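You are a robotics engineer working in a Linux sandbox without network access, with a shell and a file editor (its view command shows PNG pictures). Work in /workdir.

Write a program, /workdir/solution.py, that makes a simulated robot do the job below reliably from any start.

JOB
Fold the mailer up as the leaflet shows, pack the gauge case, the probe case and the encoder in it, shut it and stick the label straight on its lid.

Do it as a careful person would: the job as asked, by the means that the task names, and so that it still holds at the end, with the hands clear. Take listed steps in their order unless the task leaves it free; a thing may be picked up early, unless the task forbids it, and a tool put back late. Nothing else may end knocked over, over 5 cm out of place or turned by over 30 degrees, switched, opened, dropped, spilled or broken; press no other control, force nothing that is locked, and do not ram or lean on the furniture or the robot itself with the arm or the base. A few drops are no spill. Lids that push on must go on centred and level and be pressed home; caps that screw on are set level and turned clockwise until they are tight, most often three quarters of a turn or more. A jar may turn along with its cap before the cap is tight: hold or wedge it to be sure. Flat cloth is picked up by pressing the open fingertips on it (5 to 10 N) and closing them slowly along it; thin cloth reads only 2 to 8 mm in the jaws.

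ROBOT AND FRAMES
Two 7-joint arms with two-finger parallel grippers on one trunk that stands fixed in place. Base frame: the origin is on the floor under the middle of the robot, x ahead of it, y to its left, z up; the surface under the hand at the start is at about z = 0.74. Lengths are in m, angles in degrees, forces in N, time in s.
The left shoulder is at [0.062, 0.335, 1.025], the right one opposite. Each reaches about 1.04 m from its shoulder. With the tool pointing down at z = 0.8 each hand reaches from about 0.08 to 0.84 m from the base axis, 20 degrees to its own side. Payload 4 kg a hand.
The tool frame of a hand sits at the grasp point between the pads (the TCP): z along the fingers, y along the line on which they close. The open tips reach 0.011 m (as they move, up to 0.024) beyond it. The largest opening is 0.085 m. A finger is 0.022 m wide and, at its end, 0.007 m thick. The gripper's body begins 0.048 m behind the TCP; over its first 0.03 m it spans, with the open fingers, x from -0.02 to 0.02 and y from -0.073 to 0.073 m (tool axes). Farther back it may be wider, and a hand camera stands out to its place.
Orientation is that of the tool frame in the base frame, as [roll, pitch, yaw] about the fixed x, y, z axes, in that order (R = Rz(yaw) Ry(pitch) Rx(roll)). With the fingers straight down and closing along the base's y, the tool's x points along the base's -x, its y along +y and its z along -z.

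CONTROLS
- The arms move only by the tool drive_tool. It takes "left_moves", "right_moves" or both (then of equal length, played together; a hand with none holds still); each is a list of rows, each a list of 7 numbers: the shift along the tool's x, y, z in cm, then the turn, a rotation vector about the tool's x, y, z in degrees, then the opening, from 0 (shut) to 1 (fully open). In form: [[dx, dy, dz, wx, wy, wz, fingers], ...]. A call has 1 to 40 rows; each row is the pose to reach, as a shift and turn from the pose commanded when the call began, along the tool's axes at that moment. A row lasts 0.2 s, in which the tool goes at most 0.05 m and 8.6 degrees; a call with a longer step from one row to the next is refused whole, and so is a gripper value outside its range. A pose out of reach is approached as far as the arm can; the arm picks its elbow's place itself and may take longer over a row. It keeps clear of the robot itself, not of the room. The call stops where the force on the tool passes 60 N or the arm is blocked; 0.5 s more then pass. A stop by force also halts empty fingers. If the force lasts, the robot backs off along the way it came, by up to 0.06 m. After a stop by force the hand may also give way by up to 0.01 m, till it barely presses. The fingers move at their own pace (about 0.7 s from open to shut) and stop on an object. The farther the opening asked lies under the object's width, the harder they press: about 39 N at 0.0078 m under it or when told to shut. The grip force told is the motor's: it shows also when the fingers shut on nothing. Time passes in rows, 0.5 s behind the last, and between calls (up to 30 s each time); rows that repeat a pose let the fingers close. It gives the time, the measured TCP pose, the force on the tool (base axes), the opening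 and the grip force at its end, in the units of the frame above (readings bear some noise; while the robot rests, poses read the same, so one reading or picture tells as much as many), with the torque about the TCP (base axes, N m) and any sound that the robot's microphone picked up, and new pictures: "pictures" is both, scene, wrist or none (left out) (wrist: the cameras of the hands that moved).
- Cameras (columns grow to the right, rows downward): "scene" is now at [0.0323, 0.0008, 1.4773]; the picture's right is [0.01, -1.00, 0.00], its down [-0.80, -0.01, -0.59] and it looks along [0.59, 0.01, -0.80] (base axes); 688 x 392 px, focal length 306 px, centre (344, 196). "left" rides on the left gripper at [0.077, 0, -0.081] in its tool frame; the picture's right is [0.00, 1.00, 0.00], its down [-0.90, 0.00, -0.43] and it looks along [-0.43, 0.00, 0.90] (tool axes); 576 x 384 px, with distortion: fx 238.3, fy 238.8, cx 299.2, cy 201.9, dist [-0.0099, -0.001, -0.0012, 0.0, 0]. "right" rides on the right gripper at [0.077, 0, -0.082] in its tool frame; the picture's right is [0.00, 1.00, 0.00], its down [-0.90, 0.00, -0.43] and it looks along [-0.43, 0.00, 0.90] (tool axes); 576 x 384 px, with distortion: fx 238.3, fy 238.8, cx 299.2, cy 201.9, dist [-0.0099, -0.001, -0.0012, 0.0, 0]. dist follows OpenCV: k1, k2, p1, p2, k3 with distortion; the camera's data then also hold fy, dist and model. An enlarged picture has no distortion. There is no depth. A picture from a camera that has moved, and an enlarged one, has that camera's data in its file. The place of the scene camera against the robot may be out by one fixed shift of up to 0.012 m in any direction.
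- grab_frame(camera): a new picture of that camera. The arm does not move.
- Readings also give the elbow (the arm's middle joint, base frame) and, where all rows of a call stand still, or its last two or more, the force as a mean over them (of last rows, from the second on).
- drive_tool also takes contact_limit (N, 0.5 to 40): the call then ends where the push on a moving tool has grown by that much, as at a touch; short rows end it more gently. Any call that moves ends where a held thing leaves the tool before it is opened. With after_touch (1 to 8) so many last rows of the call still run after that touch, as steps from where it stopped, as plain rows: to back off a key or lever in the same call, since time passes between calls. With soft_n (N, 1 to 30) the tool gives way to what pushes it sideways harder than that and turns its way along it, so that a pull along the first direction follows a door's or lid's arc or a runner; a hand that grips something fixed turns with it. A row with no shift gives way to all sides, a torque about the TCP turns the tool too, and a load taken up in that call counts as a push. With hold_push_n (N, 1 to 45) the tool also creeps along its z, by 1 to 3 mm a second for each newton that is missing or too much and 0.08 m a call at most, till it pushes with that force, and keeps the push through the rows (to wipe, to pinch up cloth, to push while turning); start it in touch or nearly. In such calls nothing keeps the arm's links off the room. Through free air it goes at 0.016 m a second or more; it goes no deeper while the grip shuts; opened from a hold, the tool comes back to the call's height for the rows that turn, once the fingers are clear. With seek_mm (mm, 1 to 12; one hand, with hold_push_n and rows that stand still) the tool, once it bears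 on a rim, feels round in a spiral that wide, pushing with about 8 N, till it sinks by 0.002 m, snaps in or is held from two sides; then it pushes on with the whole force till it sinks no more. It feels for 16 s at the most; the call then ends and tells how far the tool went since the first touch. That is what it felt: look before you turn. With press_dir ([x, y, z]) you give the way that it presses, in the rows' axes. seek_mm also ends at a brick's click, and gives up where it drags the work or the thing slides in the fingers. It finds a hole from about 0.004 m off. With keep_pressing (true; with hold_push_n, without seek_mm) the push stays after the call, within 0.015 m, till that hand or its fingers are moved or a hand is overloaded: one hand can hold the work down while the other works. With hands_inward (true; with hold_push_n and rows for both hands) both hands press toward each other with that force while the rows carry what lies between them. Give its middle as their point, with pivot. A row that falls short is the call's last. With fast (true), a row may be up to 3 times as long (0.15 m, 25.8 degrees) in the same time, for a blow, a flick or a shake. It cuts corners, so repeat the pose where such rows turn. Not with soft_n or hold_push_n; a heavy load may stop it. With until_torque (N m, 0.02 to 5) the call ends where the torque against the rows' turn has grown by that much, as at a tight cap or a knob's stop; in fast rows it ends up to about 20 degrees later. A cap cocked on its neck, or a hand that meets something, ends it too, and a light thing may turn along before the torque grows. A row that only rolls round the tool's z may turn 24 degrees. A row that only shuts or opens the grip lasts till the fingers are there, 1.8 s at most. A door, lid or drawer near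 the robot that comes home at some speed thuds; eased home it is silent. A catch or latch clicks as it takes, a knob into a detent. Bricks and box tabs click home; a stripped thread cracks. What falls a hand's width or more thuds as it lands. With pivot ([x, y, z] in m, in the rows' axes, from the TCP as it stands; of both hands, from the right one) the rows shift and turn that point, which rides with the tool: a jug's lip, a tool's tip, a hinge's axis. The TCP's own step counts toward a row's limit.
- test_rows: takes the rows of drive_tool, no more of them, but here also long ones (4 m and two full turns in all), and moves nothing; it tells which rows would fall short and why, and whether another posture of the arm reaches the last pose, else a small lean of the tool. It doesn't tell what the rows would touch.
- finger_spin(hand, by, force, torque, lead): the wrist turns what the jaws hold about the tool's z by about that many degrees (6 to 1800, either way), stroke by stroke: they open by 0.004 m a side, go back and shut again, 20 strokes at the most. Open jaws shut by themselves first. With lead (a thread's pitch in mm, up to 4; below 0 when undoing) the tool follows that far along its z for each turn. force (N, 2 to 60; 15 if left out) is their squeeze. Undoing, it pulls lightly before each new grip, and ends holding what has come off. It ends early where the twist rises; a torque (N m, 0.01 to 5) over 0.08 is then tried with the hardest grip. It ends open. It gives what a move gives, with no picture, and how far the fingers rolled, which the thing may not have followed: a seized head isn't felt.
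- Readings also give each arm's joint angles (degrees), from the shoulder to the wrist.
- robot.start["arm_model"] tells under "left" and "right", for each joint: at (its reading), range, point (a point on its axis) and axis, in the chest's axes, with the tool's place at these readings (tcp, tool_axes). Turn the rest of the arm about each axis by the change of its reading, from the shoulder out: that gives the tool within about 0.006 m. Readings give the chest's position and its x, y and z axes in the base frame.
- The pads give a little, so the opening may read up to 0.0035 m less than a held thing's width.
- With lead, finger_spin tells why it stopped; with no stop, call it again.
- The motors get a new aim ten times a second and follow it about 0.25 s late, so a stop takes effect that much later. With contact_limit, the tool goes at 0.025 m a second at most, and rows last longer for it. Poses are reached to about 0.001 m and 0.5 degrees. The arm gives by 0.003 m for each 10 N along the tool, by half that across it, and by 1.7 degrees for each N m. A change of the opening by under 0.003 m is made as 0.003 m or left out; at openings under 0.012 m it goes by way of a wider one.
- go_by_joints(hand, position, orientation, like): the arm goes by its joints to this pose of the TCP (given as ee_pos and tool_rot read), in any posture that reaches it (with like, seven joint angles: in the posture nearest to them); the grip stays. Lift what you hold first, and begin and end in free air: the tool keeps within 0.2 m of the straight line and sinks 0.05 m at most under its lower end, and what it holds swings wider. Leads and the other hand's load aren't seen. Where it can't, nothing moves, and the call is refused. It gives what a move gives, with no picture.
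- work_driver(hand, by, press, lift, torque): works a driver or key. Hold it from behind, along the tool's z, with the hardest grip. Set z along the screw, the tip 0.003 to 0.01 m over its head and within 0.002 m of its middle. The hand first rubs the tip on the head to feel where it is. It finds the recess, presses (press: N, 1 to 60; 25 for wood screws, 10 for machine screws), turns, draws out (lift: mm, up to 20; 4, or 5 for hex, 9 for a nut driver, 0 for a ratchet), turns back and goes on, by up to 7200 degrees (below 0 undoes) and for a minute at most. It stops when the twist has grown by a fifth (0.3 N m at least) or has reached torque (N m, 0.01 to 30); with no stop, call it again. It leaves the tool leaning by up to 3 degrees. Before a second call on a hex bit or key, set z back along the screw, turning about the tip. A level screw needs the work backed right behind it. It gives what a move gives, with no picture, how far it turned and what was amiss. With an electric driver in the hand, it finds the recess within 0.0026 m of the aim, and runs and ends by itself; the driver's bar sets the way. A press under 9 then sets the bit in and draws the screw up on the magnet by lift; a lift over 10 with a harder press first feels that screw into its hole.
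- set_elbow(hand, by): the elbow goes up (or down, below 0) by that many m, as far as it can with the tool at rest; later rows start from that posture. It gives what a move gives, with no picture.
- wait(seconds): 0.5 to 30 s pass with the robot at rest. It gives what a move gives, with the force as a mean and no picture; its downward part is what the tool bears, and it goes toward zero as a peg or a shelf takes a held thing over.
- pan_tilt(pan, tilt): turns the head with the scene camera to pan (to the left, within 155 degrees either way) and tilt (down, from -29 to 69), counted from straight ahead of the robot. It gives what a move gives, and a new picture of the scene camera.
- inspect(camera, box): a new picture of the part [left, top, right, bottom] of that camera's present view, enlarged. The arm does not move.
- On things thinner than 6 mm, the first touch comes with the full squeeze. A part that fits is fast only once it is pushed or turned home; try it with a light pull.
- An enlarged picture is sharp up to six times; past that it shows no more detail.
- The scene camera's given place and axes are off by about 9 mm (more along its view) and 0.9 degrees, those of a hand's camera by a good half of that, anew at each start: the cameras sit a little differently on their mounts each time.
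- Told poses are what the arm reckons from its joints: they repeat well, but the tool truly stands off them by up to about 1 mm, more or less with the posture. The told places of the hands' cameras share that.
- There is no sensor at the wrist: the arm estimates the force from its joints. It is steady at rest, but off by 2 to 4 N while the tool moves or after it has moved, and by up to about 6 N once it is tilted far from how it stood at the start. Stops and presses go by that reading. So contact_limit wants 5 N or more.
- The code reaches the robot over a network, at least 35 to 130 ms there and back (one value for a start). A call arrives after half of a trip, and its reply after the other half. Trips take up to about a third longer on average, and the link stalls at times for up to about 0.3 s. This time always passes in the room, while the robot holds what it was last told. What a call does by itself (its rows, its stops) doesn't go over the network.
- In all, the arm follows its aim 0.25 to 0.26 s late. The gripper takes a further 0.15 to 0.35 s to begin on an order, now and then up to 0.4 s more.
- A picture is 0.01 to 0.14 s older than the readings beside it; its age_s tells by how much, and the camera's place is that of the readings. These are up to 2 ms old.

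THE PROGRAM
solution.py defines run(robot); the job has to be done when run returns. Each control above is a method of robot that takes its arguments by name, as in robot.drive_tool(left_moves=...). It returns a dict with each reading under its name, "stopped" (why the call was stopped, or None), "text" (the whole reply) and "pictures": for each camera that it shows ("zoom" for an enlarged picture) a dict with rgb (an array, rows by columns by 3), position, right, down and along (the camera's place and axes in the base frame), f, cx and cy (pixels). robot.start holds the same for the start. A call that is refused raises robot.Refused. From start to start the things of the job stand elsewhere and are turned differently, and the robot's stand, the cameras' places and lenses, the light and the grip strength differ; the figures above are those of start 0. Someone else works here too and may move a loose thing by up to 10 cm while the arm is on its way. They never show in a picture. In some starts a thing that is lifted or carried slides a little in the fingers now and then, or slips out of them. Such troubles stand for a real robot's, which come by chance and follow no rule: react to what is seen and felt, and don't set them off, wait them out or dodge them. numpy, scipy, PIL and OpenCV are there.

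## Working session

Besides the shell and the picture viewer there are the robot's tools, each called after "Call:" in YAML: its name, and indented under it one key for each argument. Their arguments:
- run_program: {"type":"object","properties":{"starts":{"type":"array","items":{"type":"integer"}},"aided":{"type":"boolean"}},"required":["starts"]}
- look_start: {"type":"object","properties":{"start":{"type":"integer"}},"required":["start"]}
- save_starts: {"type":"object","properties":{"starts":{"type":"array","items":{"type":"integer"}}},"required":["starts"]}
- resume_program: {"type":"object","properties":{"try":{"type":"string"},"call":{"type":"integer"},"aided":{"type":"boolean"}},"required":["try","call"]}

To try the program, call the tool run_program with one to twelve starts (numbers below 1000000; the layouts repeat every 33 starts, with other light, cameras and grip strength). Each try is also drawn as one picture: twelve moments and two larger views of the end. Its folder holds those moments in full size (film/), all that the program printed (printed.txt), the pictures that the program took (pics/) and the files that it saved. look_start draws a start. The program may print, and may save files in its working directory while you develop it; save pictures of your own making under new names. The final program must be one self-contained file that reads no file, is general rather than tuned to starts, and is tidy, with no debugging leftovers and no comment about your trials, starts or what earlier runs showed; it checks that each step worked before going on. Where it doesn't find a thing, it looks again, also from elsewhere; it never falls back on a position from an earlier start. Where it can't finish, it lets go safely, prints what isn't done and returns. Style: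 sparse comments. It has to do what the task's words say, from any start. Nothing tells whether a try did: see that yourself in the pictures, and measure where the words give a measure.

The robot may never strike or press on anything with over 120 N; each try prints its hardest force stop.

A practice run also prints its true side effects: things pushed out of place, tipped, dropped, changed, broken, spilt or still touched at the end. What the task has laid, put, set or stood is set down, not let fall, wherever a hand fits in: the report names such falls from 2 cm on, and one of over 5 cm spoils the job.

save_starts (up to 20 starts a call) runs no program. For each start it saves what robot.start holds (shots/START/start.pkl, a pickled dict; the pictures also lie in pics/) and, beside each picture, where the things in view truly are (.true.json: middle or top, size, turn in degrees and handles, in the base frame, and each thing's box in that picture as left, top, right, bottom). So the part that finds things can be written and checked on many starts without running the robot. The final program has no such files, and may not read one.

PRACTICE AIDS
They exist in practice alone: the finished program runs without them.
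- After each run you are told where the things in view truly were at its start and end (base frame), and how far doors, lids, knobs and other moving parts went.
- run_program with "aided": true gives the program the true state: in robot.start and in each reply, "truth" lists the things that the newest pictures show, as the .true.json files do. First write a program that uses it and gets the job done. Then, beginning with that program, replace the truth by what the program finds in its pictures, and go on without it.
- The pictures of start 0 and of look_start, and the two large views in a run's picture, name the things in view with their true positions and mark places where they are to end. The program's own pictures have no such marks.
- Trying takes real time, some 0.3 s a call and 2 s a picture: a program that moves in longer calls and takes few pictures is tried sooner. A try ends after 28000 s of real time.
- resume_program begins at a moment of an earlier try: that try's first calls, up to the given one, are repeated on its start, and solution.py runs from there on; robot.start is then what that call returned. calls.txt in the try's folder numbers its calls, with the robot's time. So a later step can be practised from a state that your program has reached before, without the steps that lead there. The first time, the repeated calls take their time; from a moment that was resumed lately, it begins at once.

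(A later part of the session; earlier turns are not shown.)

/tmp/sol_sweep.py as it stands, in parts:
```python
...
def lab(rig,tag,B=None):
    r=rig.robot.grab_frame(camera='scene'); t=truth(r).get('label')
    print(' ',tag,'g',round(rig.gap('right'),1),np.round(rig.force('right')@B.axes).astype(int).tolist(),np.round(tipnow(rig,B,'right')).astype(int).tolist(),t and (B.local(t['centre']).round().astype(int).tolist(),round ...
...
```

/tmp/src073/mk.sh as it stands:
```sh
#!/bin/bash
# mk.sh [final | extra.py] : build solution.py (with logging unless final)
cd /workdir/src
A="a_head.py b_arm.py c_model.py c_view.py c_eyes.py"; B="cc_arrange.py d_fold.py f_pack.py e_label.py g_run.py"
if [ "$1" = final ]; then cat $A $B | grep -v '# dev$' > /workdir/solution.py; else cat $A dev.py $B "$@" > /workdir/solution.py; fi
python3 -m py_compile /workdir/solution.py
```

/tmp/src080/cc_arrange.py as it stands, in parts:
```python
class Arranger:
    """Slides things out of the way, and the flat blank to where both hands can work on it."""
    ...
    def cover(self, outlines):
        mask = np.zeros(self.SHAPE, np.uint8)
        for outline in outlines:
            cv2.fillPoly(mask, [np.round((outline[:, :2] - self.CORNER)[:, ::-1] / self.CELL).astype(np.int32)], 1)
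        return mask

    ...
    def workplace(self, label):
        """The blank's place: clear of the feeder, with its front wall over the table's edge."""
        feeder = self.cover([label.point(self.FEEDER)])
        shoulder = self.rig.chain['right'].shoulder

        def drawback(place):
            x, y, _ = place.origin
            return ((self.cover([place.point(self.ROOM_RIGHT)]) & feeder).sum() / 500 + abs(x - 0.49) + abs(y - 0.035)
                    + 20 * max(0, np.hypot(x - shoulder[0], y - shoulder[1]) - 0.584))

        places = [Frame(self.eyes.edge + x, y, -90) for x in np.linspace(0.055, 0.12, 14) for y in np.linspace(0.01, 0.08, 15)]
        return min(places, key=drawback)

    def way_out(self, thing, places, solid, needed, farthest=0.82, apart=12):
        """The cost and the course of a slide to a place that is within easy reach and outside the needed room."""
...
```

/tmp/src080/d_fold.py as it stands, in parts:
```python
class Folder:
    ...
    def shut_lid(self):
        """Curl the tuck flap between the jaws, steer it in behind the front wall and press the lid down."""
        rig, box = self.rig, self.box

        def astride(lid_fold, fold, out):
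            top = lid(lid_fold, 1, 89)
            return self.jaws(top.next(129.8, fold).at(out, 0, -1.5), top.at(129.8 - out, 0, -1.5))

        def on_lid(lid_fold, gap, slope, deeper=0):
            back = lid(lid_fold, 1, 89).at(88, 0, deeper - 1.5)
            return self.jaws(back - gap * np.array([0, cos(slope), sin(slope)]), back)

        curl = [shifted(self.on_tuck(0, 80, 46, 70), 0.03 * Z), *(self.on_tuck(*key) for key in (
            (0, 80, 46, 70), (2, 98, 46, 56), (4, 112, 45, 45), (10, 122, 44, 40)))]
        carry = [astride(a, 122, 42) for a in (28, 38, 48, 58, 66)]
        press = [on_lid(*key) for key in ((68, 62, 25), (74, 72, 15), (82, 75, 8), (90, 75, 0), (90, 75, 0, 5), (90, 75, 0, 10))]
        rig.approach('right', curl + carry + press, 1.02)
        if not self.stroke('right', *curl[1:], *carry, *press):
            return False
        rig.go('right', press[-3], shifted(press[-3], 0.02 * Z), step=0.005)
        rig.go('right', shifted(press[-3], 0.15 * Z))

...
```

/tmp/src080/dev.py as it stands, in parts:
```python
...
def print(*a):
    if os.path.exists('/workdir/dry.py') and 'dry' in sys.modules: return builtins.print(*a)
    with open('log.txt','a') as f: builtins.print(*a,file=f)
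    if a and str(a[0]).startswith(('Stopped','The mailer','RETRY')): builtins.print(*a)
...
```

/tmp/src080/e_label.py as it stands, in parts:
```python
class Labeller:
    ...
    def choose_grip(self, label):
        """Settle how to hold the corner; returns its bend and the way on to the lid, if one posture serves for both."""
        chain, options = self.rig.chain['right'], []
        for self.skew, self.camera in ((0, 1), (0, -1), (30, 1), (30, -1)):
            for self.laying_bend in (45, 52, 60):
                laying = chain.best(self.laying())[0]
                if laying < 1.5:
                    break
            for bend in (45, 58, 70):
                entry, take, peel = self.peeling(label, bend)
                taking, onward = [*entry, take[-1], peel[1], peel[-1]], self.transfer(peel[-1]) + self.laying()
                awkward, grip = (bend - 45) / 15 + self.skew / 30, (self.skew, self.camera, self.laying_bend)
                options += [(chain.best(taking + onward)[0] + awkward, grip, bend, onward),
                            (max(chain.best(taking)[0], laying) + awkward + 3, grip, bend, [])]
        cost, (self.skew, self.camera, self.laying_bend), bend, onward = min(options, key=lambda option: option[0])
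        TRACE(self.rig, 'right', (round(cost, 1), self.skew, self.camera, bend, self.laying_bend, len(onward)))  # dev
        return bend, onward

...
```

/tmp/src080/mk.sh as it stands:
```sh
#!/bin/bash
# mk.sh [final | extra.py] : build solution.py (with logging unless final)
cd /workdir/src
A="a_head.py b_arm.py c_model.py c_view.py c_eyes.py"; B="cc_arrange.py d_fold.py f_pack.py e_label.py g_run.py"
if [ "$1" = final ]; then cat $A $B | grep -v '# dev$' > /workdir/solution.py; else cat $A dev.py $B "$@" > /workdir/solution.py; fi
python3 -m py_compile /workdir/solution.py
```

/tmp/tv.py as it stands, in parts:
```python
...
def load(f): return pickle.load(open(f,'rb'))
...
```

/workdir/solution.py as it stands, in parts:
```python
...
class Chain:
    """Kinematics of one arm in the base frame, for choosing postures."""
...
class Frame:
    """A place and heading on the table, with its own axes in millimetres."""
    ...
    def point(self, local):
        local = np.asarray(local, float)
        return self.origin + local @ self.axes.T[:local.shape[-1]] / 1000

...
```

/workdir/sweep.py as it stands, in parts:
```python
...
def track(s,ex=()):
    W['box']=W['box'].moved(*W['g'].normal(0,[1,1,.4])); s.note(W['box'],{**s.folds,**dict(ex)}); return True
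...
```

View /tmp/m.png

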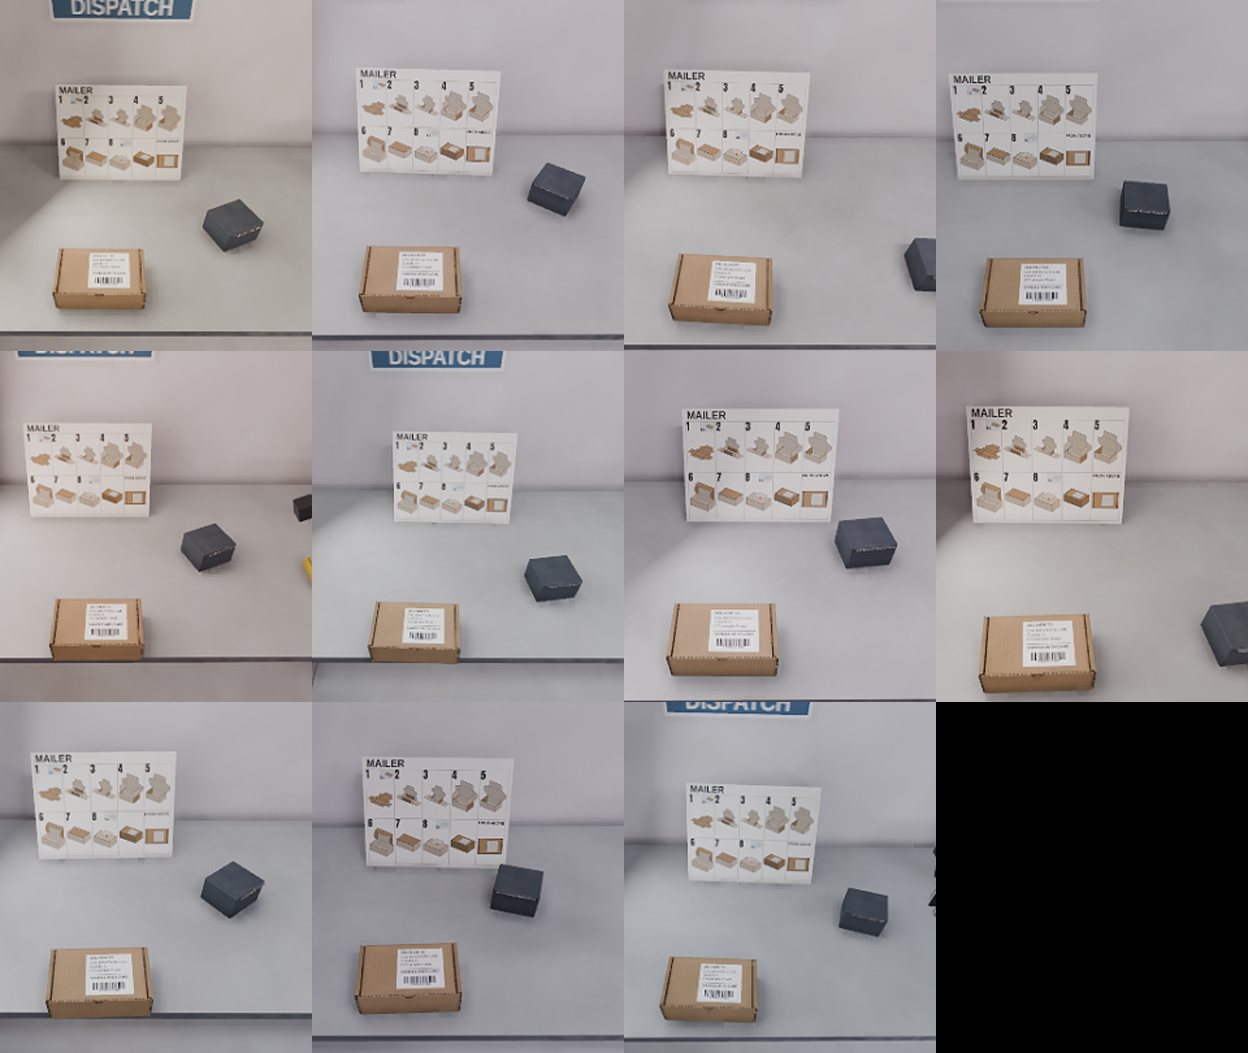

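```bash
cd /workdir; cat > /tmp/inside.py <<'EOF'
import cv2,glob,json,sys,numpy as np
ims=[]
for d in sorted(sum((glob.glob(f'/workdir/runs/{r}_start*') for r in sys.argv[1:]),[])):
    Z=[f for f in sorted(glob.glob(d+'/pics/*_zoom.json')) if json.load(open(f))['position'][2]>1.4]
    im=cv2.imread(Z[-5][:-4]+'png'); im=cv2.resize(im,(300,260),interpolation=cv2.INTER_AREA)
    cv2.putText(im,d.split('start')[-1],(4,18),0,.6,(0,0,255),2); ims.append(im)
while len(ims)%4: ims.append(ims[0]*0)
cv2.imwrite('/tmp/m.png',np.vstack([np.hstack(ims[i:i+4]) for i in range(0,len(ims),4)]))
EOF
python3 /tmp/inside.py 081; cat sweep.py; nproc
```

```text
"""Dry runs on random layouts: planning failures, strain, collisions with feeder / things / wall."""
import sys,time,builtins,traceback; sys.path.insert(0,'/workdir')
import dry; from dry import *
import cv2; cv2.setNumThreads(1)
F=S.Frame; W={}
def layout(seed):
    g=np.random.default_rng(seed); u=g.uniform
    if seed>=3300:
        l=pickle.load(open('/workdir/layouts.pkl','rb'))[seed%33]; j=seed>=3333
        T={t:F(*f) for t,f in zip(S.THINGS,l['T'])}
        if j: T={t:F(*(f.origin[:2]+u(-.012,.012,2)),f.yaw+u(-15,15)) for t,f in T.items()}
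        return dict(e=(l['e'] or {9:.39,25:.30}[seed%33])+.01+j*u(-.012,.012),lab=F(*l['lab']),box=F(*l['box']),T=T,g=g,packed=0,notes=[],worst={})
    while True:
        e=u(.30,.46); lab=F(e+u(.12,.42),u(-.5,-.22),u(-128,-50)); box=F(e+u(.1,.25),u(-.15,.21),u(-140,-60) if u()<.85 else u(-180,60))
        if lab.origin[0]>.79 or not(.6<np.hypot(*lab.origin[:2])<.86 and -47<S.heading(lab.origin)<-15): continue
        A=S.Arranger(None,None); m=A.cover([box.point(p*1.03) for p in S.BLANK.outlines()]); P=box.point(S.BLANK.corners[1])
        if P[:,0].min()<e-.06 or P[:,0].max()>e+.56 or (m&A.cover([lab.point(A.FEEDER)])).any(): continue
        T={}
        for t in S.THINGS:
            for _ in range(50):
                f=F(e+u(.05,.51),u(.08,.56),u(-180,180)); c=A.cover([t.outline(f,12)])
                if f.origin[0]<.89 and np.hypot(*f.origin[:2])<.97 and not (c&m).any(): T[t]=f; m=m|c; break
        if len(T)==3: return dict(e=e,lab=lab,box=box,T=T,g=g,packed=0,notes=[],worst={})
E_=S.Eyes
def init(s,rig): s.rig=rig; s.box=None; s.folds={}; s.edge=W['e']; s.errors={}
E_.__init__=init; E_.view=lambda s,*a:None; S.CHECK=lambda *a:None
E_.reconcile=lambda s,v:1; E_.search=lambda s,*a:W['e']
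E_.blank=lambda s,*a:s.note(W['box'],{}); E_.label=lambda s:W['lab']
def closely(s): s.hover('right',W['lab'].origin,180); return W['lab']
E_.label_closely=closely; E_.label_at=lambda s,p:False
E_.things=lambda s,ts:{t:W['T'][t] for t in ts}
def track(s,ex=()):
    W['box']=W['box'].moved(*W['g'].normal(0,[1,1,.4])); s.note(W['box'],{**s.folds,**dict(ex)}); return True
E_.track=track; E_.carried=lambda *a:None; E_.contents=lambda s:20*W['packed']
def la(s): s.rig.approach('left',[s.box.tip((-107,0,208),S.lean(-35,0,-S.X))],.98); return 90
def lo(s,p,slope=0): s.rig.approach('left',[p.tip((0,20,175),S.lean(-22,0,-S.X))],.95); return p
E_.lid_angle=la; E_.label_on_lid=lo
def after(cls,name,fn):
    o=getattr(cls,name)
    def w(s,*a): r=o(s,*a); fn(s,*a); return r
    setattr(cls,name,w)
def slid(s,c):
    t=min(W['T'],key=lambda t:np.linalg.norm(W['T'][t].origin[:2]-c[0])); W['T'][t]=F(*(c[-1]+W['g'].normal(0,.003,2)),W['T'][t].yaw+W['g'].normal(0,4)); W['slides']=W.get('slides',0)+1
def dragged(s,b,g): W['box']=b.toward(g,1/np.ceil(abs(S.wrap(g.yaw-b.yaw))/62+1e-6)).moved(*W['g'].normal(0,[2.5,2.5,1]))
def stowed(s,t,a): W['packed']+=1; del W['T'][t]
after(S.Arranger,'slide',slid); after(S.Arranger,'drag',dragged); after(S.Packer,'stow',stowed)
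S.Rig.press=lambda s,h,n,deepest=0:np.zeros(3); S.Rig.force=lambda s,h:np.array([0,0,28.]); S.Folder.holds_card=lambda *a:True; S.Folder.latch=lambda *a:None; S.Packer.held=lambda *a:True
S.Folder.press_over=lambda *a:None
for n in('ELBOW','look','lab','zoom','qs','FAILED','inframe','tof','box_from_truth'): setattr(S,n,lambda *a,**k:None)
S.LAST['r']=None
def pr(*a):
    if a and str(a[0]).startswith('Stopped'): W['notes'].append(a[0])
S.print=pr
def failed(rig,eyes,e): W['notes'].append(str([f.name for f in traceback.extract_tb(e.__traceback__)][1:]))
S.FAILED=failed
def tr(rig,h,what,pose=None):
    if isinstance(what,np.ndarray): W.setdefault('costs',[]).append(float(what.min()))
    if isinstance(what,tuple): W['grip']=tuple(float(x) for x in what)
S.TRACE=tr
SKIP=('w','joints','take_posture','drive','call','move','go','travel','approach','grip','stroke','<genexpr>','note','hover','step')
def note(k,v):
    f=sys._getframe(1)
    while f.f_code.co_name in SKIP: f=f.f_back
    if 'V' in __import__('os').environ and 'thing' not in k: builtins.print(k,round(v),[x.name for x in traceback.extract_stack()[2:-3] if x.name not in SKIP],W.get('cur'))
    k=f.f_code.co_name+':'+k; W['worst'][k]=max(W['worst'].get(k,0),v)
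def drive(s,**k):
    for h in s.ch:
        p0,R0=s.p[h]
        for r in k.get(h+'_moves') or []:
            s.p[h]=p,R=(p0+R0@np.array(r[:3])/100,R0@Rotation.from_rotvec(r[3:6],degrees=True).as_matrix()); ch=s.ch[h]
            s.q[h],miss,el=ch.solve(s.q[h],s.p[h],3); q=s.q[h][0]; room=np.degrees(np.minimum(q-ch.limits[:,0],ch.limits[:,1]-q))
            W['cur']=(p.round(2).tolist(),round(S.heading(R[:,0])),np.degrees(q).round().astype(int).tolist(),el[0].round(2).tolist())
            c=ch.strain(s.q[h],el)[0]
            if c>4: note(h[0]+'strain',c)
            if h=='left' and el[0,1]>.44: note('elb',100*el[0,1])
            if miss[0]>.003: note(h[0]+'miss',1000*miss[0])
            if room.min()<2: note(h[0]+'limit%d'%(room.argmin()+1),2-room.min())
            P=p+cloud(r[6]*85)@R.T/1000
            if h=='left' and max(P[:,1].max(),el[0,1]+.05)>max(.54,W['ymax']+.08): note('wall'+('E' if el[0,1]+.05>P[:,1].max() else 'H'),1000*(max(P[:,1].max(),el[0,1]+.05)-.54))
            Q=W['lab'].local(P); d=np.minimum.reduce([64-abs(Q[:,0]),Q[:,1]+31,95-Q[:,1],75-Q[:,2]]).max()
            if d>0: note('feeder',d)
            for t,f in W['T'].items():
                Q=f.local(P); d=np.minimum.reduce([t.length/2+2-abs(Q[:,0]),t.width/2+2-abs(Q[:,1]),19-Q[:,2]]).max()
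                if d>0: note('thing',d)
        if k.get(h+'_moves'): s.st[h+'_finger_gap']=r[6]*.085; s.t+=.2*len(k[h+'_moves'])+.6
    return s.rep()
_g=Fake.go_by_joints
def elbow(s,hand,by):
    ch=s.ch[hand]; q=s.q[hand]
    for _ in range(40):
        c,m,el=ch.solve(q+np.outer([0,.05,-.05],[0,0,1,0,0,0,0]),s.p[hand],4); ok=((c>ch.limits[:,0])&(c<ch.limits[:,1])).all(1); k=np.argmax(el[:,2]-9*~ok)
        if k==0: break
        q=c[k:k+1]
    s.q[hand]=q; return s.rep()
_r=Fake.rep
def rep(s):
    for h in s.ch: s.st[h+'_elbow']=s.ch[h].forward(s.q[h])[2][0,3].tolist()
    return _r(s)
Fake.rep=rep
def joints(s,hand,position,orientation,like):
    q=s.q[hand]+np.linspace(0,1,25)[:,None]*(np.radians([like])-s.q[hand]); p,R,pts,_=s.ch[hand].forward(q); W['cur']=(np.degrees(q[[0,-1]]).round().astype(int).tolist()); W['joints']=W.get('joints',0)+1
    P=np.concatenate([a+cloud(40)@b.T/1000 for a,b in zip(p,R)])
    if hand=='left' and P[:,1].max()>.52: note('JH',100*P[:,1].max())
    if hand=='left' and pts[:,3,1].max()>.445: note('JE',100*pts[:,3,1].max())
    if P[:,2].min()<.93: note('Jlow',100*(1-P[:,2].min()))
    return _g(s,hand,position,orientation,like)
Fake.go_by_joints=joints
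Fake.drive_tool=drive; Fake.set_elbow=elbow
for seed in eval(sys.argv[1]):
    W.clear(); W.update(layout(seed)); W['ymax']=max(f.origin[1] for f in W['T'].values()); t=time.time(); r=Fake(seed%33); l=W['lab']; b=W['box']
    try: S.run(r)
    except Exception: W['notes'].append(traceback.format_exc()[-400:])
    bad={k:round(float(v)) for k,v in W['worst'].items() if not k.startswith(('slide:thing','take:thing','stow:thing','peel:feeder')) and not('limit' in k and v<2.5)}
    builtins.print(seed,'e%.2f lab %.2f %.2f %d yaw %d'%(W['e'],*l.origin[:2],l.yaw,b.yaw),'box %.2f %.2f'%tuple(W['box'].origin[:2]),'s%d j%d'%(W.get('slides',0),W.get('joints',0)),W.get('grip',[''])[0],W.get('costs'),'cpu%d'%(time.time()-t),bad or '',*W['notes'],flush=True)
2
```

View /tmp/m.png

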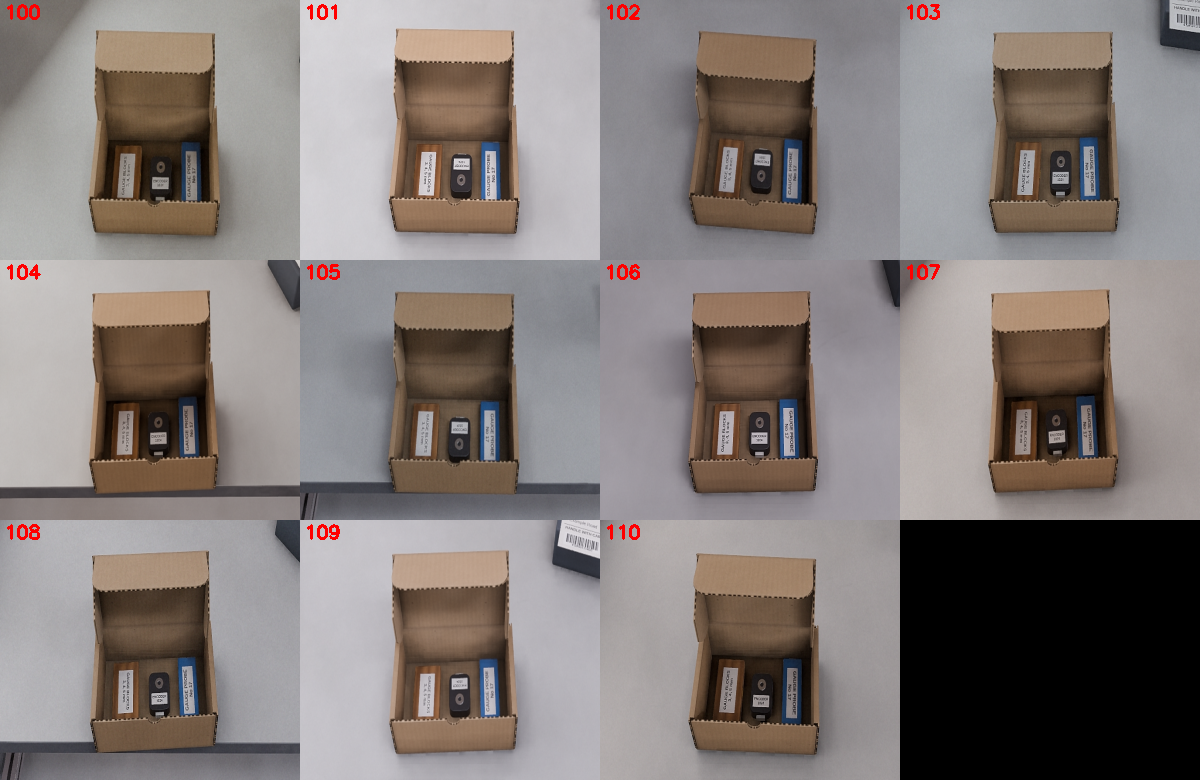

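```bash
cd /workdir/src; python3 - <<'EOF'
import sys; sys.path.insert(0,'/tmp'); from sub import sub
sub('d_fold.py','''        """Curl the tuck flap between the jaws, steer it in behind the front wall and press the lid down."""
        rig, box = self.rig, self.box
''','''        """Curl the tuck flap between the jaws, steer it in behind the front wall and press the lid down."""
        rig = self.rig
''')
sub('e_label.py','''        cost, (self.skew,''','''        _, (self.skew,''')
sub('e_label.py','''(round(cost, 1), self.skew''','''(round(_, 1), self.skew''')
sub('../sweep.py','''def track(s,ex=()):
''','''def track(s,ex=(),*more):
''')
EOF
./mk.sh; cd ..; (OMP_NUM_THREADS=1 timeout 560 python3 sweep.py "range(0,30)" > /tmp/sw1.txt 2>&1 &) ; OMP_NUM_THREADS=1 timeout 560 python3 sweep.py "range(30,60)" > /tmp/sw2.txt 2>&1; sleep 10; cat /tmp/sw1.txt /tmp/sw2.txt | cut -c1-260
```

```text
0 e0.44 lab 0.72 -0.42 -95 yaw -88 box 0.50 0.05 s2 j27 0.1 [1.1, 18291.7, 0.3, 0.2] cpu29 
1 e0.32 lab 0.56 -0.44 -107 yaw -61 box 0.45 0.05 s2 j25 1.8 [1.5, 0.6, 0.6] cpu25 {'take:elb': 44}
2 e0.34 lab 0.55 -0.27 -120 yaw -135 box 0.39 0.08 s8 j20  [16.4, 16.4, 16.4, 16.4, 16.4, 16.5, 16.8] cpu24 {'crack_back_crease:rstrain': 6, 'fold_front_wall:JE': 49, 'fold_front_wall:lstrain': 6, 'fold_front_wall:elb': 49, 'fold_ear:JE': 53, 'fold_ear:lstrain
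3 e0.42 lab 0.57 -0.39 -87 yaw -63 box 0.49 0.04 s1 j21 1.2 [0.1, 0.3, 3.6, 0.1] cpu27 
4 e0.44 lab 0.72 -0.25 -90 yaw -91 box 0.50 0.03 s1 j26 0.1 [17590.6, 0.1, 2.0, 0.3] cpu26 {'take:elb': 45}
5 e0.37 lab 0.73 -0.43 -103 yaw -121 box 0.49 0.03 s2 j27 0.2 [3.5, 1.8, 3.7, 0.3, 0.1] cpu30 {'stand_clear:rmiss': 5}
6 e0.42 lab 0.68 -0.50 -73 yaw -119 box 0.50 0.02 s1 j24 2.2 [0.1, 0.9, 6.4, 0.1] cpu28 
7 e0.40 lab 0.79 -0.28 -110 yaw -74 box 0.50 0.05 s0 j26 0.1 [1.3, 0.5, 0.4] cpu26 {'take:elb': 44}
8 e0.32 lab 0.58 -0.43 -107 yaw -106 box 0.43 0.03 s2 j24 1.8 [1.0, 2.1, 0.9] cpu27 {'calibrate:JE': 45, 'calibrate:elb': 45}
9 e0.40 lab 0.69 -0.43 -114 yaw -122 box 0.49 0.03 s1 j27 0.1 [0.2, 442.1, 0.1, 0.1] cpu25 
10 e0.37 lab 0.78 -0.27 -101 yaw -65 box 0.48 0.04 s1 j27 0.2 [0.5, 234.0, 0.4, 0.1] cpu25 
11 e0.45 lab 0.76 -0.40 -88 yaw -76 box 0.51 0.05 s1 j23 0.2 [0.1, 0.9, 0.3] cpu20 {'make_room:lstrain': 9}
12 e0.31 lab 0.71 -0.32 -60 yaw -87 box 0.44 0.04 s2 j27 1.9 [0.7, 1.1, 0.7] cpu27 {'make_room:lstrain': 11, 'fold_ear:elb': 49, 'fold_ear:lstrain': 5, 'make_room:elb': 49, 'take:elb': 44}
13 e0.41 lab 0.66 -0.29 -90 yaw -80 box 0.45 0.03 s1 j24 0.3 [19520.8, 0.5, 0.5, 0.7] cpu26 
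14 e0.37 lab 0.67 -0.29 -123 yaw -99 box 0.45 0.03 s1 j19 0.2 [0.9, 0.5, 19467.4, 0.5] cpu21 
15 e0.45 lab 0.67 -0.45 -87 yaw -135 box 0.51 0.04 s2 j24 1.0 [0.1, 24.7, 0.2, 0.1] cpu22 
16 e0.32 lab 0.56 -0.28 -95 yaw -81 box 0.38 0.07 s1 j5  None cpu7 {'crack_back_crease:rstrain': 6, 'fold_front_wall:JE': 50, 'fold_front_wall:lstrain': 7, 'fold_front_wall:elb': 50, 'fold_front_wall:lmiss': 25} ['fold_tray', 'step', 'fold_ear', 'approach'] St
17 e0.39 lab 0.69 -0.50 -114 yaw -103 box 0.49 0.03 s3 j24 0.2 [5.0, 3.6, 1.6, 0.3, 0.1] cpu26 {'take:elb': 44}
18 e0.38 lab 0.53 -0.41 -70 yaw -173 box 0.49 0.03 s2 j25 2.2 [0.3, 0.4, 0.2] cpu24 
19 e0.35 lab 0.74 -0.24 -93 yaw -90 box 0.47 0.02 s2 j25 0.1 [0.2, 0.2, 18320.6, 0.2] cpu23 {'make_room:lstrain': 7}
20 e0.34 lab 0.60 -0.47 -87 yaw -61 box 0.46 0.04 s2 j28 2.0 [0.3, 1.4, 0.3] cpu29 
21 e0.42 lab 0.73 -0.30 -121 yaw -131 box 0.49 0.04 s0 j26 0.1 [0.7, 0.7, 0.1] cpu25 {'take:elb': 44}
30 e0.34 lab 0.59 -0.47 -81 yaw -131 box 0.47 0.04 s2 j24 1.9 [0.3, 0.6, 0.4] cpu29 {'take:Jlow': 8}
31 e0.35 lab 0.48 -0.37 -78 yaw -91 box 0.48 0.06 s2 j24 2.4 [4.3, 2.4, 18764.7, 0.6, 0.5] cpu26 {'peel:rstrain': 5, 'stick:rstrain': 9}
32 e0.43 lab 0.69 -0.41 -85 yaw -95 box 0.48 0.04 s2 j26 1.2 [18116.1, 0.1, 0.8, 6.9, 0.1] cpu26 
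33 e0.33 lab 0.61 -0.43 -124 yaw -78 box 0.45 0.03 s2 j24 0.6 [0.4, 2.4, 0.4] cpu27 {'take:elb': 46}
34 e0.35 lab 0.68 -0.50 -61 yaw -108 box 0.45 0.03 s2 j25 2.3 [0.5, 1.4, 0.5] cpu25 {'take:elb': 44}
35 e0.42 lab 0.64 -0.47 -75 yaw -134 box 0.49 0.03 s2 j27 2.2 [0.5, 0.3, 0.1] cpu24 {'roll_side:elb': 44}
36 e0.34 lab 0.50 -0.41 -96 yaw -117 box 0.46 0.03 s0 j22 2.1 [1.6, 0.5, 0.5] cpu19 {'take:elb': 45}
37 e0.35 lab 0.68 -0.48 -103 yaw -60 box 0.46 0.03 s1 j22 0.3 [2.5, 0.5, 0.5] cpu22 {'stand_clear:wallH': 32}
38 e0.37 lab 0.64 -0.46 -122 yaw -98 box 0.49 0.03 s2 j25 0.3 [0.3, 0.2, 0.8] cpu24 
39 e0.38 lab 0.66 -0.46 -104 yaw -121 box 0.49 0.04 s2 j26 0.2 [227.7, 0.2, 0.4, 9.0, 0.1] cpu24 
40 e0.42 lab 0.74 -0.24 -123 yaw -112 box 0.50 0.04 s1 j26 0.1 [0.3, 2.1, 0.6] cpu22 {'take:elb': 45}
41 e0.35 lab 0.66 -0.29 -60 yaw -61 box 0.43 0.04 s1 j27 2.0 [0.7, 0.6, 0.7] cpu21 {'stand_clear:wallH': 50}
42 e0.42 lab 0.68 -0.26 -73 yaw -77 box 0.48 0.07 s1 j26 0.6 [0.4, 1.0, 541.4, 0.4] cpu21 
43 e0.40 lab 0.54 -0.49 -62 yaw -118 box 0.49 0.04 s2 j31 2.3 [0.1, 0.5, 1.8] cpu25 {'roll_side:elb': 44, 'take:elb': 45}
44 e0.32 lab 0.52 -0.39 -52 yaw -112 box 0.43 0.04 s1 j22 2.3 [1.0, 1.4, 1.6] cpu26 {'make_room:lstrain': 9, 'fold_ear:elb': 49, 'fold_ear:lstrain': 5, 'make_room:elb': 49, 'roll_side:elb': 44, 'take:elb': 45}
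45 e0.39 lab 0.67 -0.29 -64 yaw -92 box 0.44 0.03 s1 j26 1.0 [1.9, 0.5, 0.5] cpu21 {'make_room:lstrain': 11, 'take:elb': 45}
46 e0.37 lab 0.55 -0.37 -117 yaw -104 box 0.50 0.07 s1 j21 1.3 [18114.0, 0.3, 0.8, 1.5] cpu23 {'take:elb': 45}
47 e0.38 lab 0.56 -0.29 -66 yaw -105 box 0.44 0.09 s0 j23 1.9 [1.8, 1.1, 1.7] cpu25 {'crack_back_crease:rstrain': 4, 'fold_front_wall:elb': 45, 'fold_ear:feeder': 3, 'take:elb': 46}
48 e0.36 lab 0.66 -0.36 -73 yaw -97 box 0.49 0.03 s1 j24 1.6 [0.1, 0.5, 3.3, 0.9] cpu26 {'take:elb': 44}
49 e0.41 lab 0.62 -0.39 -50 yaw -66 box 0.49 0.03 s1 j25 2.2 [0.1, 2.5, 0.3] cpu21 {'take:elb': 45}
50 e0.34 lab 0.53 -0.37 -102 yaw -130 box 0.46 0.06 s4 j24 1.9 [0.7, 0.8, 105.9, 0.7] cpu26 
51 e0.32 lab 0.54 -0.47 -114 yaw -112 box 0.44 0.04 s0 j21 1.7 [0.8, 0.7, 1.2] cpu20 {'take:elb': 44}
```

```bash
cd /workdir; python3 - <<'EOF'
import pickle,numpy as np
L=pickle.load(open('layouts.pkl','rb'))
for i in range(33):
    l=L[i]; e=l['e'] or {9:.39,25:.30}[i]; lab=l['lab']; b=l['box']
    print(i,'e%.2f'%e,'lab %.2f %.2f %d'%tuple(lab),'dx %.2f'%(lab[0]-e),'r %.2f a %.0f'%(np.hypot(*lab[:2]),np.degrees(np.arctan2(lab[1],lab[0]))),'box %.2f %.2f %d'%tuple(b),'dy %.2f'%(b[1]-lab[1]))
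EOF
```

```text
0 e0.36 lab 0.57 -0.41 -100 dx 0.20 r 0.70 a -36 box 0.54 0.03 -117 dy 0.44
1 e0.36 lab 0.65 -0.36 -65 dx 0.29 r 0.75 a -29 box 0.48 0.01 -103 dy 0.38
2 e0.38 lab 0.77 -0.35 -125 dx 0.39 r 0.85 a -24 box 0.49 0.13 -103 dy 0.48
3 e0.32 lab 0.47 -0.49 -93 dx 0.15 r 0.68 a -46 box 0.47 -0.07 -121 dy 0.43
4 e0.33 lab 0.69 -0.25 -98 dx 0.36 r 0.74 a -20 box 0.53 0.15 -86 dy 0.40
5 e0.42 lab 0.75 -0.31 -66 dx 0.33 r 0.81 a -23 box 0.58 0.08 -69 dy 0.40
6 e0.46 lab 0.63 -0.37 -81 dx 0.17 r 0.73 a -30 box 0.60 -0.05 -107 dy 0.32
7 e0.39 lab 0.75 -0.33 -83 dx 0.37 r 0.82 a -24 box 0.50 -0.07 -94 dy 0.26
8 e0.33 lab 0.46 -0.40 -82 dx 0.13 r 0.60 a -41 box 0.56 0.20 -139 dy 0.60
9 e0.39 lab 0.76 -0.34 -51 dx 0.37 r 0.83 a -24 box 0.54 0.01 -88 dy 0.36
10 e0.38 lab 0.74 -0.22 -106 dx 0.36 r 0.77 a -16 box 0.55 0.03 -70 dy 0.25
11 e0.33 lab 0.66 -0.39 -108 dx 0.33 r 0.77 a -31 box 0.47 0.07 -100 dy 0.47
12 e0.43 lab 0.73 -0.37 -124 dx 0.30 r 0.82 a -27 box 0.59 -0.04 -92 dy 0.32
13 e0.30 lab 0.59 -0.40 -53 dx 0.28 r 0.71 a -34 box 0.47 -0.01 -64 dy 0.40
14 e0.44 lab 0.63 -0.48 -116 dx 0.20 r 0.80 a -37 box 0.54 -0.09 -104 dy 0.40
15 e0.33 lab 0.71 -0.45 -96 dx 0.39 r 0.85 a -32 box 0.52 -0.15 -85 dy 0.31
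16 e0.35 lab 0.58 -0.36 -126 dx 0.23 r 0.68 a -32 box 0.51 -0.05 -117 dy 0.30
17 e0.32 lab 0.51 -0.48 -125 dx 0.19 r 0.70 a -43 box 0.57 -0.12 30 dy 0.36
18 e0.43 lab 0.73 -0.35 -114 dx 0.31 r 0.81 a -25 box 0.61 -0.11 -86 dy 0.24
19 e0.37 lab 0.51 -0.38 -84 dx 0.14 r 0.64 a -37 box 0.56 -0.04 -95 dy 0.34
20 e0.39 lab 0.65 -0.49 -109 dx 0.26 r 0.81 a -37 box 0.53 -0.07 -130 dy 0.42
21 e0.39 lab 0.72 -0.34 -74 dx 0.33 r 0.79 a -25 box 0.51 0.04 -99 dy 0.38
22 e0.34 lab 0.69 -0.43 -73 dx 0.35 r 0.81 a -32 box 0.51 0.01 -95 dy 0.44
23 e0.42 lab 0.77 -0.38 -51 dx 0.35 r 0.85 a -26 box 0.56 -0.03 -92 dy 0.34
24 e0.33 lab 0.59 -0.33 -72 dx 0.27 r 0.68 a -29 box 0.53 0.11 -61 dy 0.43
25 e0.30 lab 0.68 -0.32 -112 dx 0.38 r 0.75 a -25 box 0.42 0.03 -93 dy 0.36
26 e0.36 lab 0.52 -0.36 -113 dx 0.16 r 0.63 a -35 box 0.53 -0.03 -60 dy 0.33
27 e0.37 lab 0.77 -0.23 -54 dx 0.39 r 0.80 a -17 box 0.50 0.09 -63 dy 0.32
28 e0.39 lab 0.60 -0.43 -115 dx 0.22 r 0.74 a -35 box 0.62 -0.03 78 dy 0.40
29 e0.32 lab 0.53 -0.36 -52 dx 0.21 r 0.64 a -34 box 0.47 0.06 -105 dy 0.42
30 e0.31 lab 0.51 -0.38 -85 dx 0.20 r 0.64 a -37 box 0.58 0.04 162 dy 0.42
31 e0.35 lab 0.66 -0.35 -121 dx 0.31 r 0.75 a -28 box 0.46 0.04 -65 dy 0.39
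32 e0.40 lab 0.56 -0.31 -76 dx 0.16 r 0.64 a -29 box 0.58 0.05 -114 dy 0.36
```

```bash
cd /workdir; sed 's/^for seed in eval(sys.argv\[1\]):/for seed,*FORCE in eval(sys.argv[1]):\n    S.Arranger.workplace=lambda s,l:F(*FORCE,-90); builtins.print(FORCE,end=" ")/' sweep.py > /tmp/sweepf.py
(OMP_NUM_THREADS=1 timeout 560 python3 /tmp/sweepf.py "[(16,x,y) for x in (.40,.42,.44) for y in (.03,.06,.08,.10,.12)]" > /tmp/sw1.txt 2>&1 &) ; OMP_NUM_THREADS=1 timeout 560 python3 /tmp/sweepf.py "[(2,x,y) for x in (.41,.43,.45) for y in (.03,.06,.08,.10,.12)]" > /tmp/sw2.txt 2>&1; sleep 30; cat /tmp/sw1.txt /tmp/sw2.txt | sed "s/e0.* box/box/; s/'//g" | cut -c1-330
```

```text
[0.4, 0.03] 16 box 0.40 0.02 s2 j25 1.4 [1.9, 21430.6, 1.4, 21502.6, 1.4] cpu27 {fold_front_wall:elb: 44, fold_ear:elb: 49, fold_ear:lstrain: 6, make_room:lstrain: 6, make_room:elb: 49, fold_ear:feeder: 20, take:elb: 45}
[0.4, 0.06] 16 box 0.40 0.05 s6 j27 1.4 [4.1, 4.2, 4.2, 4.2, 22106.8, 3.2, 3.2, 21995.9, 2.4] cpu29 {crack_back_crease:rstrain: 4, fold_front_wall:elb: 44, fold_ear:elb: 51, fold_ear:lstrain: 7, make_room:lstrain: 7, make_room:elb: 51, fold_ear:feeder: 13, roll_side:elb: 44, take:elb: 48, stow:lstrain: 4}
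[0.4, 0.08] 16 box 0.40 0.07 s14 j29 1.6 [6.9, 7.0, 7.0, 7.0, 7.3, 7.2, 351.7, 4.8, 4.8, 4.8, 119.6, 5.2, 5.2, 5.2, 5.2, 5.2] cpu31 {crack_back_crease:rstrain: 5, fold_front_wall:JE: 45, fold_front_wall:elb: 45, fold_front_wall:lstrain: 1761, fold_front_wall:llimit7: 34, fold_ear:JE: 52, fold_ear:lstrain: 12, fold_ear:elb: 54, f
[0.4, 0.1] 16 box 0.40 0.09 s8 j18  [12.1, 12.1, 12.0, 12.1, 12.0, 12.0, 12.0] cpu19 {crack_back_crease:rstrain: 6, fold_front_wall:JE: 54, fold_front_wall:Jlow: 7, fold_front_wall:lstrain: 18, fold_front_wall:elb: 54, fold_front_wall:wallE: 47, fold_front_wall:llimit4: 3, fold_ear:JE: 54, fold_ear:lstrain: 17, fold_ear:elb: 56,
[0.4, 0.12] 16 box 0.40 0.12 s1 j5  None cpu5 {crack_back_crease:rstrain: 7, let_go:wallH: 75, stand_clear:wallH: 75} [fold_tray, step, fold_front_wall, approach] Stopped: the left arm cannot reach its work. Not done: fold the mailer, pack the three things, shut the lid, stick the label on.
[0.42, 0.03] 16 box 0.42 0.02 s2 j22 1.8 [1.7, 351.7, 0.9, 20632.6, 1.0] cpu24 {fold_ear:elb: 49, fold_ear:lstrain: 5, make_room:lstrain: 5, make_room:elb: 49, fold_ear:feeder: 21, take:elb: 44}
[0.42, 0.06] 16 box 0.42 0.05 s2 j24 1.4 [1.9, 351.7, 1.2, 21190.0, 1.2] cpu23 {fold_ear:feeder: 13, take:elb: 45, stand_clear:rmiss: 17}
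[0.42, 0.08] 16 box 0.42 0.07 s3 j26 1.5 [1.9, 351.7, 1.4, 189.9, 1.5] cpu23 {crack_back_crease:rstrain: 4, fold_front_wall:elb: 45, take:elb: 45, make_room:lmiss: 10}
[0.42, 0.1] 16 box 0.42 0.09 s2 j29 1.7 [2.3, 351.7, 1.7, 1.8] cpu26 {crack_back_crease:rstrain: 5, fold_front_wall:JE: 50, fold_front_wall:lstrain: 8, fold_front_wall:elb: 50, crease_wing:JH: 52, take:elb: 46, make_room:lstrain: 181, make_room:llimit7: 12, make_room:lmiss: 16}
[0.42, 0.12] 16 box 0.42 0.12 s1 j5  None cpu6 {crack_back_crease:rstrain: 6, let_go:wallH: 75, stand_clear:wallH: 75} [fold_tray, step, fold_front_wall, approach] Stopped: the left arm cannot reach its work. Not done: fold the mailer, pack the three things, shut the lid, stick the label on.
[0.44, 0.03] 16 box 0.44 0.02 s2 j24 1.5 [1.1, 351.7, 0.6, 19811.2, 0.6] cpu19 {fold_ear:feeder: 21}
[0.44, 0.06] 16 box 0.44 0.05 s2 j24 1.7 [1.2, 351.7, 0.8, 20326.0, 0.8] cpu23 {fold_ear:feeder: 13}
[0.44, 0.08] 16 box 0.44 0.07 s3 j24 1.8 [1.3, 351.7, 1.0, 119.6, 1.0] cpu27 {fold_front_wall:elb: 44}
[0.44, 0.1] 16 box 0.44 0.09 s2 j20 1.5 [1.4, 351.7, 1.2, 1.2] cpu22 {fold_front_wall:elb: 46}
[0.44, 0.12] 16 box 0.44 0.11 s2 j21 1.7 [1.5, 351.7, 1.4, 1.4] cpu20 {crack_back_crease:rstrain: 5, fold_front_wall:JE: 54, fold_front_wall:Jlow: 8, fold_front_wall:lstrain: 12, fold_front_wall:elb: 54, fold_front_wall:wallE: 47, crease_wing:JH: 52, take:elb: 45, make_room:lstrain: 6}
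[0.41, 0.03] 2 box 0.40 0.03 s3 j27 0.6 [1.4, 2.7, 1.8, 3.1, 3.1, 3.1] cpu27 {fold_ear:JH: 53, fold_ear:feeder: 20, take:elb: 45}
[0.41, 0.06] 2 box 0.40 0.06 s4 j30 0.6 [2.2, 3.1, 2.9, 3.8, 4.5, 4.3, 4.0] cpu23 {crack_back_crease:rstrain: 5, fold_front_wall:elb: 44, fold_ear:feeder: 13, take:elb: 48}
[0.41, 0.08] 2 box 0.41 0.08 s16 j29 0.6 [6.4, 6.4, 5.5, 5.5, 6.4, 6.3, 6.8, 6.2, 6.2, 6.2, 6.2, 6.3, 6.6, 6.6, 5.9, 6.0, 5.9, 6.0] cpu31 {crack_back_crease:rstrain: 5, fold_front_wall:JE: 45, fold_front_wall:elb: 45, fold_ear:JE: 46, fold_ear:elb: 47, make_room:elb: 47, fold_ear:feeder: 2, take:elb: 50, take:lstrain: 6, stow:ls
[0.41, 0.1] 2 box 0.41 0.10 s8 j20  [10.7, 10.7, 9.8, 9.8, 10.7, 10.1, 10.1] cpu20 {crack_back_crease:rstrain: 6, fold_front_wall:JE: 54, fold_front_wall:Jlow: 7, fold_front_wall:lstrain: 18, fold_front_wall:elb: 54, fold_front_wall:wallE: 47, fold_front_wall:llimit4: 3, fold_ear:JE: 48, fold_ear:lstrain: 7, fold_ear:elb: 50, ma
[0.41, 0.12] 2 box 0.41 0.12 s1 j6  None cpu6 {crack_back_crease:rstrain: 7, let_go:wallH: 77, stand_clear:wallH: 77} [fold_tray, step, fold_front_wall, approach] Stopped: the left arm cannot reach its work. Not done: fold the mailer, pack the three things, shut the lid, stick the label on.
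[0.43, 0.03] 2 box 0.43 0.03 s0 j18 0.7 [0.9, 1.8, 1.9] cpu23 {fold_ear:feeder: 23, take:elb: 45}
[0.43, 0.06] 2 box 0.43 0.06 s1 j23 1.0 [1.3, 2.1, 2.4] cpu23 {fold_ear:feeder: 13, take:elb: 46}
[0.43, 0.08] 2 box 0.42 0.08 s3 j25 0.6 [2.8, 2.8, 2.3, 2.6, 2.5] cpu18 {crack_back_crease:rstrain: 4, fold_front_wall:elb: 45, fold_ear:feeder: 2, take:elb: 46}
[0.43, 0.1] 2 box 0.42 0.10 s3 j23 0.7 [2.8, 2.8, 2.3, 2.6, 2.5] cpu20 {crack_back_crease:rstrain: 5, fold_front_wall:JE: 50, fold_front_wall:lstrain: 7, fold_front_wall:elb: 50, crease_wing:JH: 52, take:elb: 46, make_room:lstrain: 63, make_room:llimit7: 7}
[0.43, 0.12] 2 box 0.43 0.13 s6 j23 1.1 [4.6, 4.6, 3.0, 3.3, 2.8, 4.1, 3.7, 3.5] cpu25 {crack_back_crease:rstrain: 6, fold_front_wall:JE: 54, fold_front_wall:Jlow: 8, fold_front_wall:lstrain: 27, fold_front_wall:elb: 54, fold_front_wall:wallE: 47, fold_front_wall:llimit4: 4, crease_wing:JH: 53, take:elb: 47, stand_clear:lmiss: 3
[0.45, 0.03] 2 box 0.45 0.03 s0 j18 0.6 [0.6, 1.6, 1.3] cpu15 {fold_ear:feeder: 23, take:elb: 45}
[0.45, 0.06] 2 box 0.45 0.06 s1 j23 0.6 [1.7, 1.5, 1.7] cpu18 {fold_ear:feeder: 13, roll_side:elb: 44, take:elb: 45}
[0.45, 0.08] 2 box 0.45 0.08 s1 j24 0.9 [1.8, 1.5, 1.7] cpu21 {fold_front_wall:elb: 45, fold_ear:feeder: 1, take:elb: 45}
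[0.45, 0.1] 2 box 0.45 0.10 s1 j20 1.3 [1.9, 1.5, 1.7] cpu22 {fold_front_wall:elb: 46, take:elb: 45}
[0.45, 0.12] 2 box 0.45 0.12 s1 j22 0.7 [1.9, 1.5, 1.7] cpu23 {crack_back_crease:rstrain: 5, fold_front_wall:JE: 52, fold_front_wall:Jlow: 7, fold_front_wall:lstrain: 10, fold_front_wall:elb: 52, fold_front_wall:wallE: 34, crease_wing:JH: 53, take:elb: 45, make_room:lstrain: 7}
```

```bash
cd /workdir; cp solution.py /tmp/old.py; cd src; python3 - <<'EOF'
import sys; sys.path.insert(0,'/tmp'); from sub import sub
sub('cc_arrange.py','''        shoulder = self.rig.chain['right'].shoulder

        def drawback(place):
            x, y, _ = place.origin
            return ((self.cover([place.point(self.ROOM_RIGHT)]) & feeder).sum() / 500 + abs(x - 0.49) + abs(y - 0.035)
                    + 20 * max(0, np.hypot(x - shoulder[0], y - shoulder[1]) - 0.584))

        places = [Frame(self.eyes.edge + x, y, -90) for x in np.linspace(0.055, 0.12, 14) for y in np.linspace(0.01, 0.08, 15)]
''','''
        def drawback(place):
            x, y, _ = place.origin
            left, right = (np.hypot(*(place.origin - chain.shoulder)[:2]) for chain in self.rig.chain.values())
            return ((self.cover([place.point(self.ROOM_RIGHT)]) & feeder).sum() / 500 + abs(x - 0.49) + abs(y - 0.035)
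                    + 20 * max(0, 0.45 - left, right - 0.584))

        places = [Frame(self.eyes.edge + x, y, -90) for x in np.linspace(0.055, 0.12, 14) for y in np.linspace(0.01, 0.09, 17)]
''')
EOF
./mk.sh; cd ..; cat > /tmp/wp.py <<'EOF'
import sys,pickle,importlib.util,types,numpy as np
def load(p):
    spec=importlib.util.spec_from_file_location('s',p); S=importlib.util.module_from_spec(spec); spec.loader.exec_module(S); return S
A,B=load('/tmp/old.py'),load('/workdir/solution.py'); L=pickle.load(open('/workdir/layouts.pkl','rb'))
st=pickle.load(open('/workdir/shots/0/start.pkl','rb'))
cases=[(i,(L[i]['e'] or {9:.39,25:.30}[i])+.01,L[i]['lab']) for i in range(33)]+[('a',.32,(.56,-.28,-95)),('b',.34,(.55,-.27,-120)),('c',.38,(.56,-.29,-66)),('d',.30,(.52,-.28,-60)),('e',.30,(.60,-.25,-100))]
for i,e,lab in cases:
    r=[]
    for S in (A,B):
        rig=types.SimpleNamespace(chain={h:S.Chain(st,h) for h in('left','right')}); r.append(S.Arranger(rig,types.SimpleNamespace(edge=e)).workplace(S.Frame(*lab)).origin[:2].round(3))
    if (r[0]!=r[1]).any(): print(i,*r)
EOF
python3 /tmp/wp.py
```

```text
32 [0.463 0.08 ] [0.463 0.085]
a [0.375 0.08 ] [0.44 0.09]
b [0.395 0.08 ] [0.44 0.09]
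c [0.435 0.08 ] [0.44 0.09]
d [0.355 0.08 ] [0.375 0.01 ]
e [0.38  0.035] [0.385 0.02 ]
```

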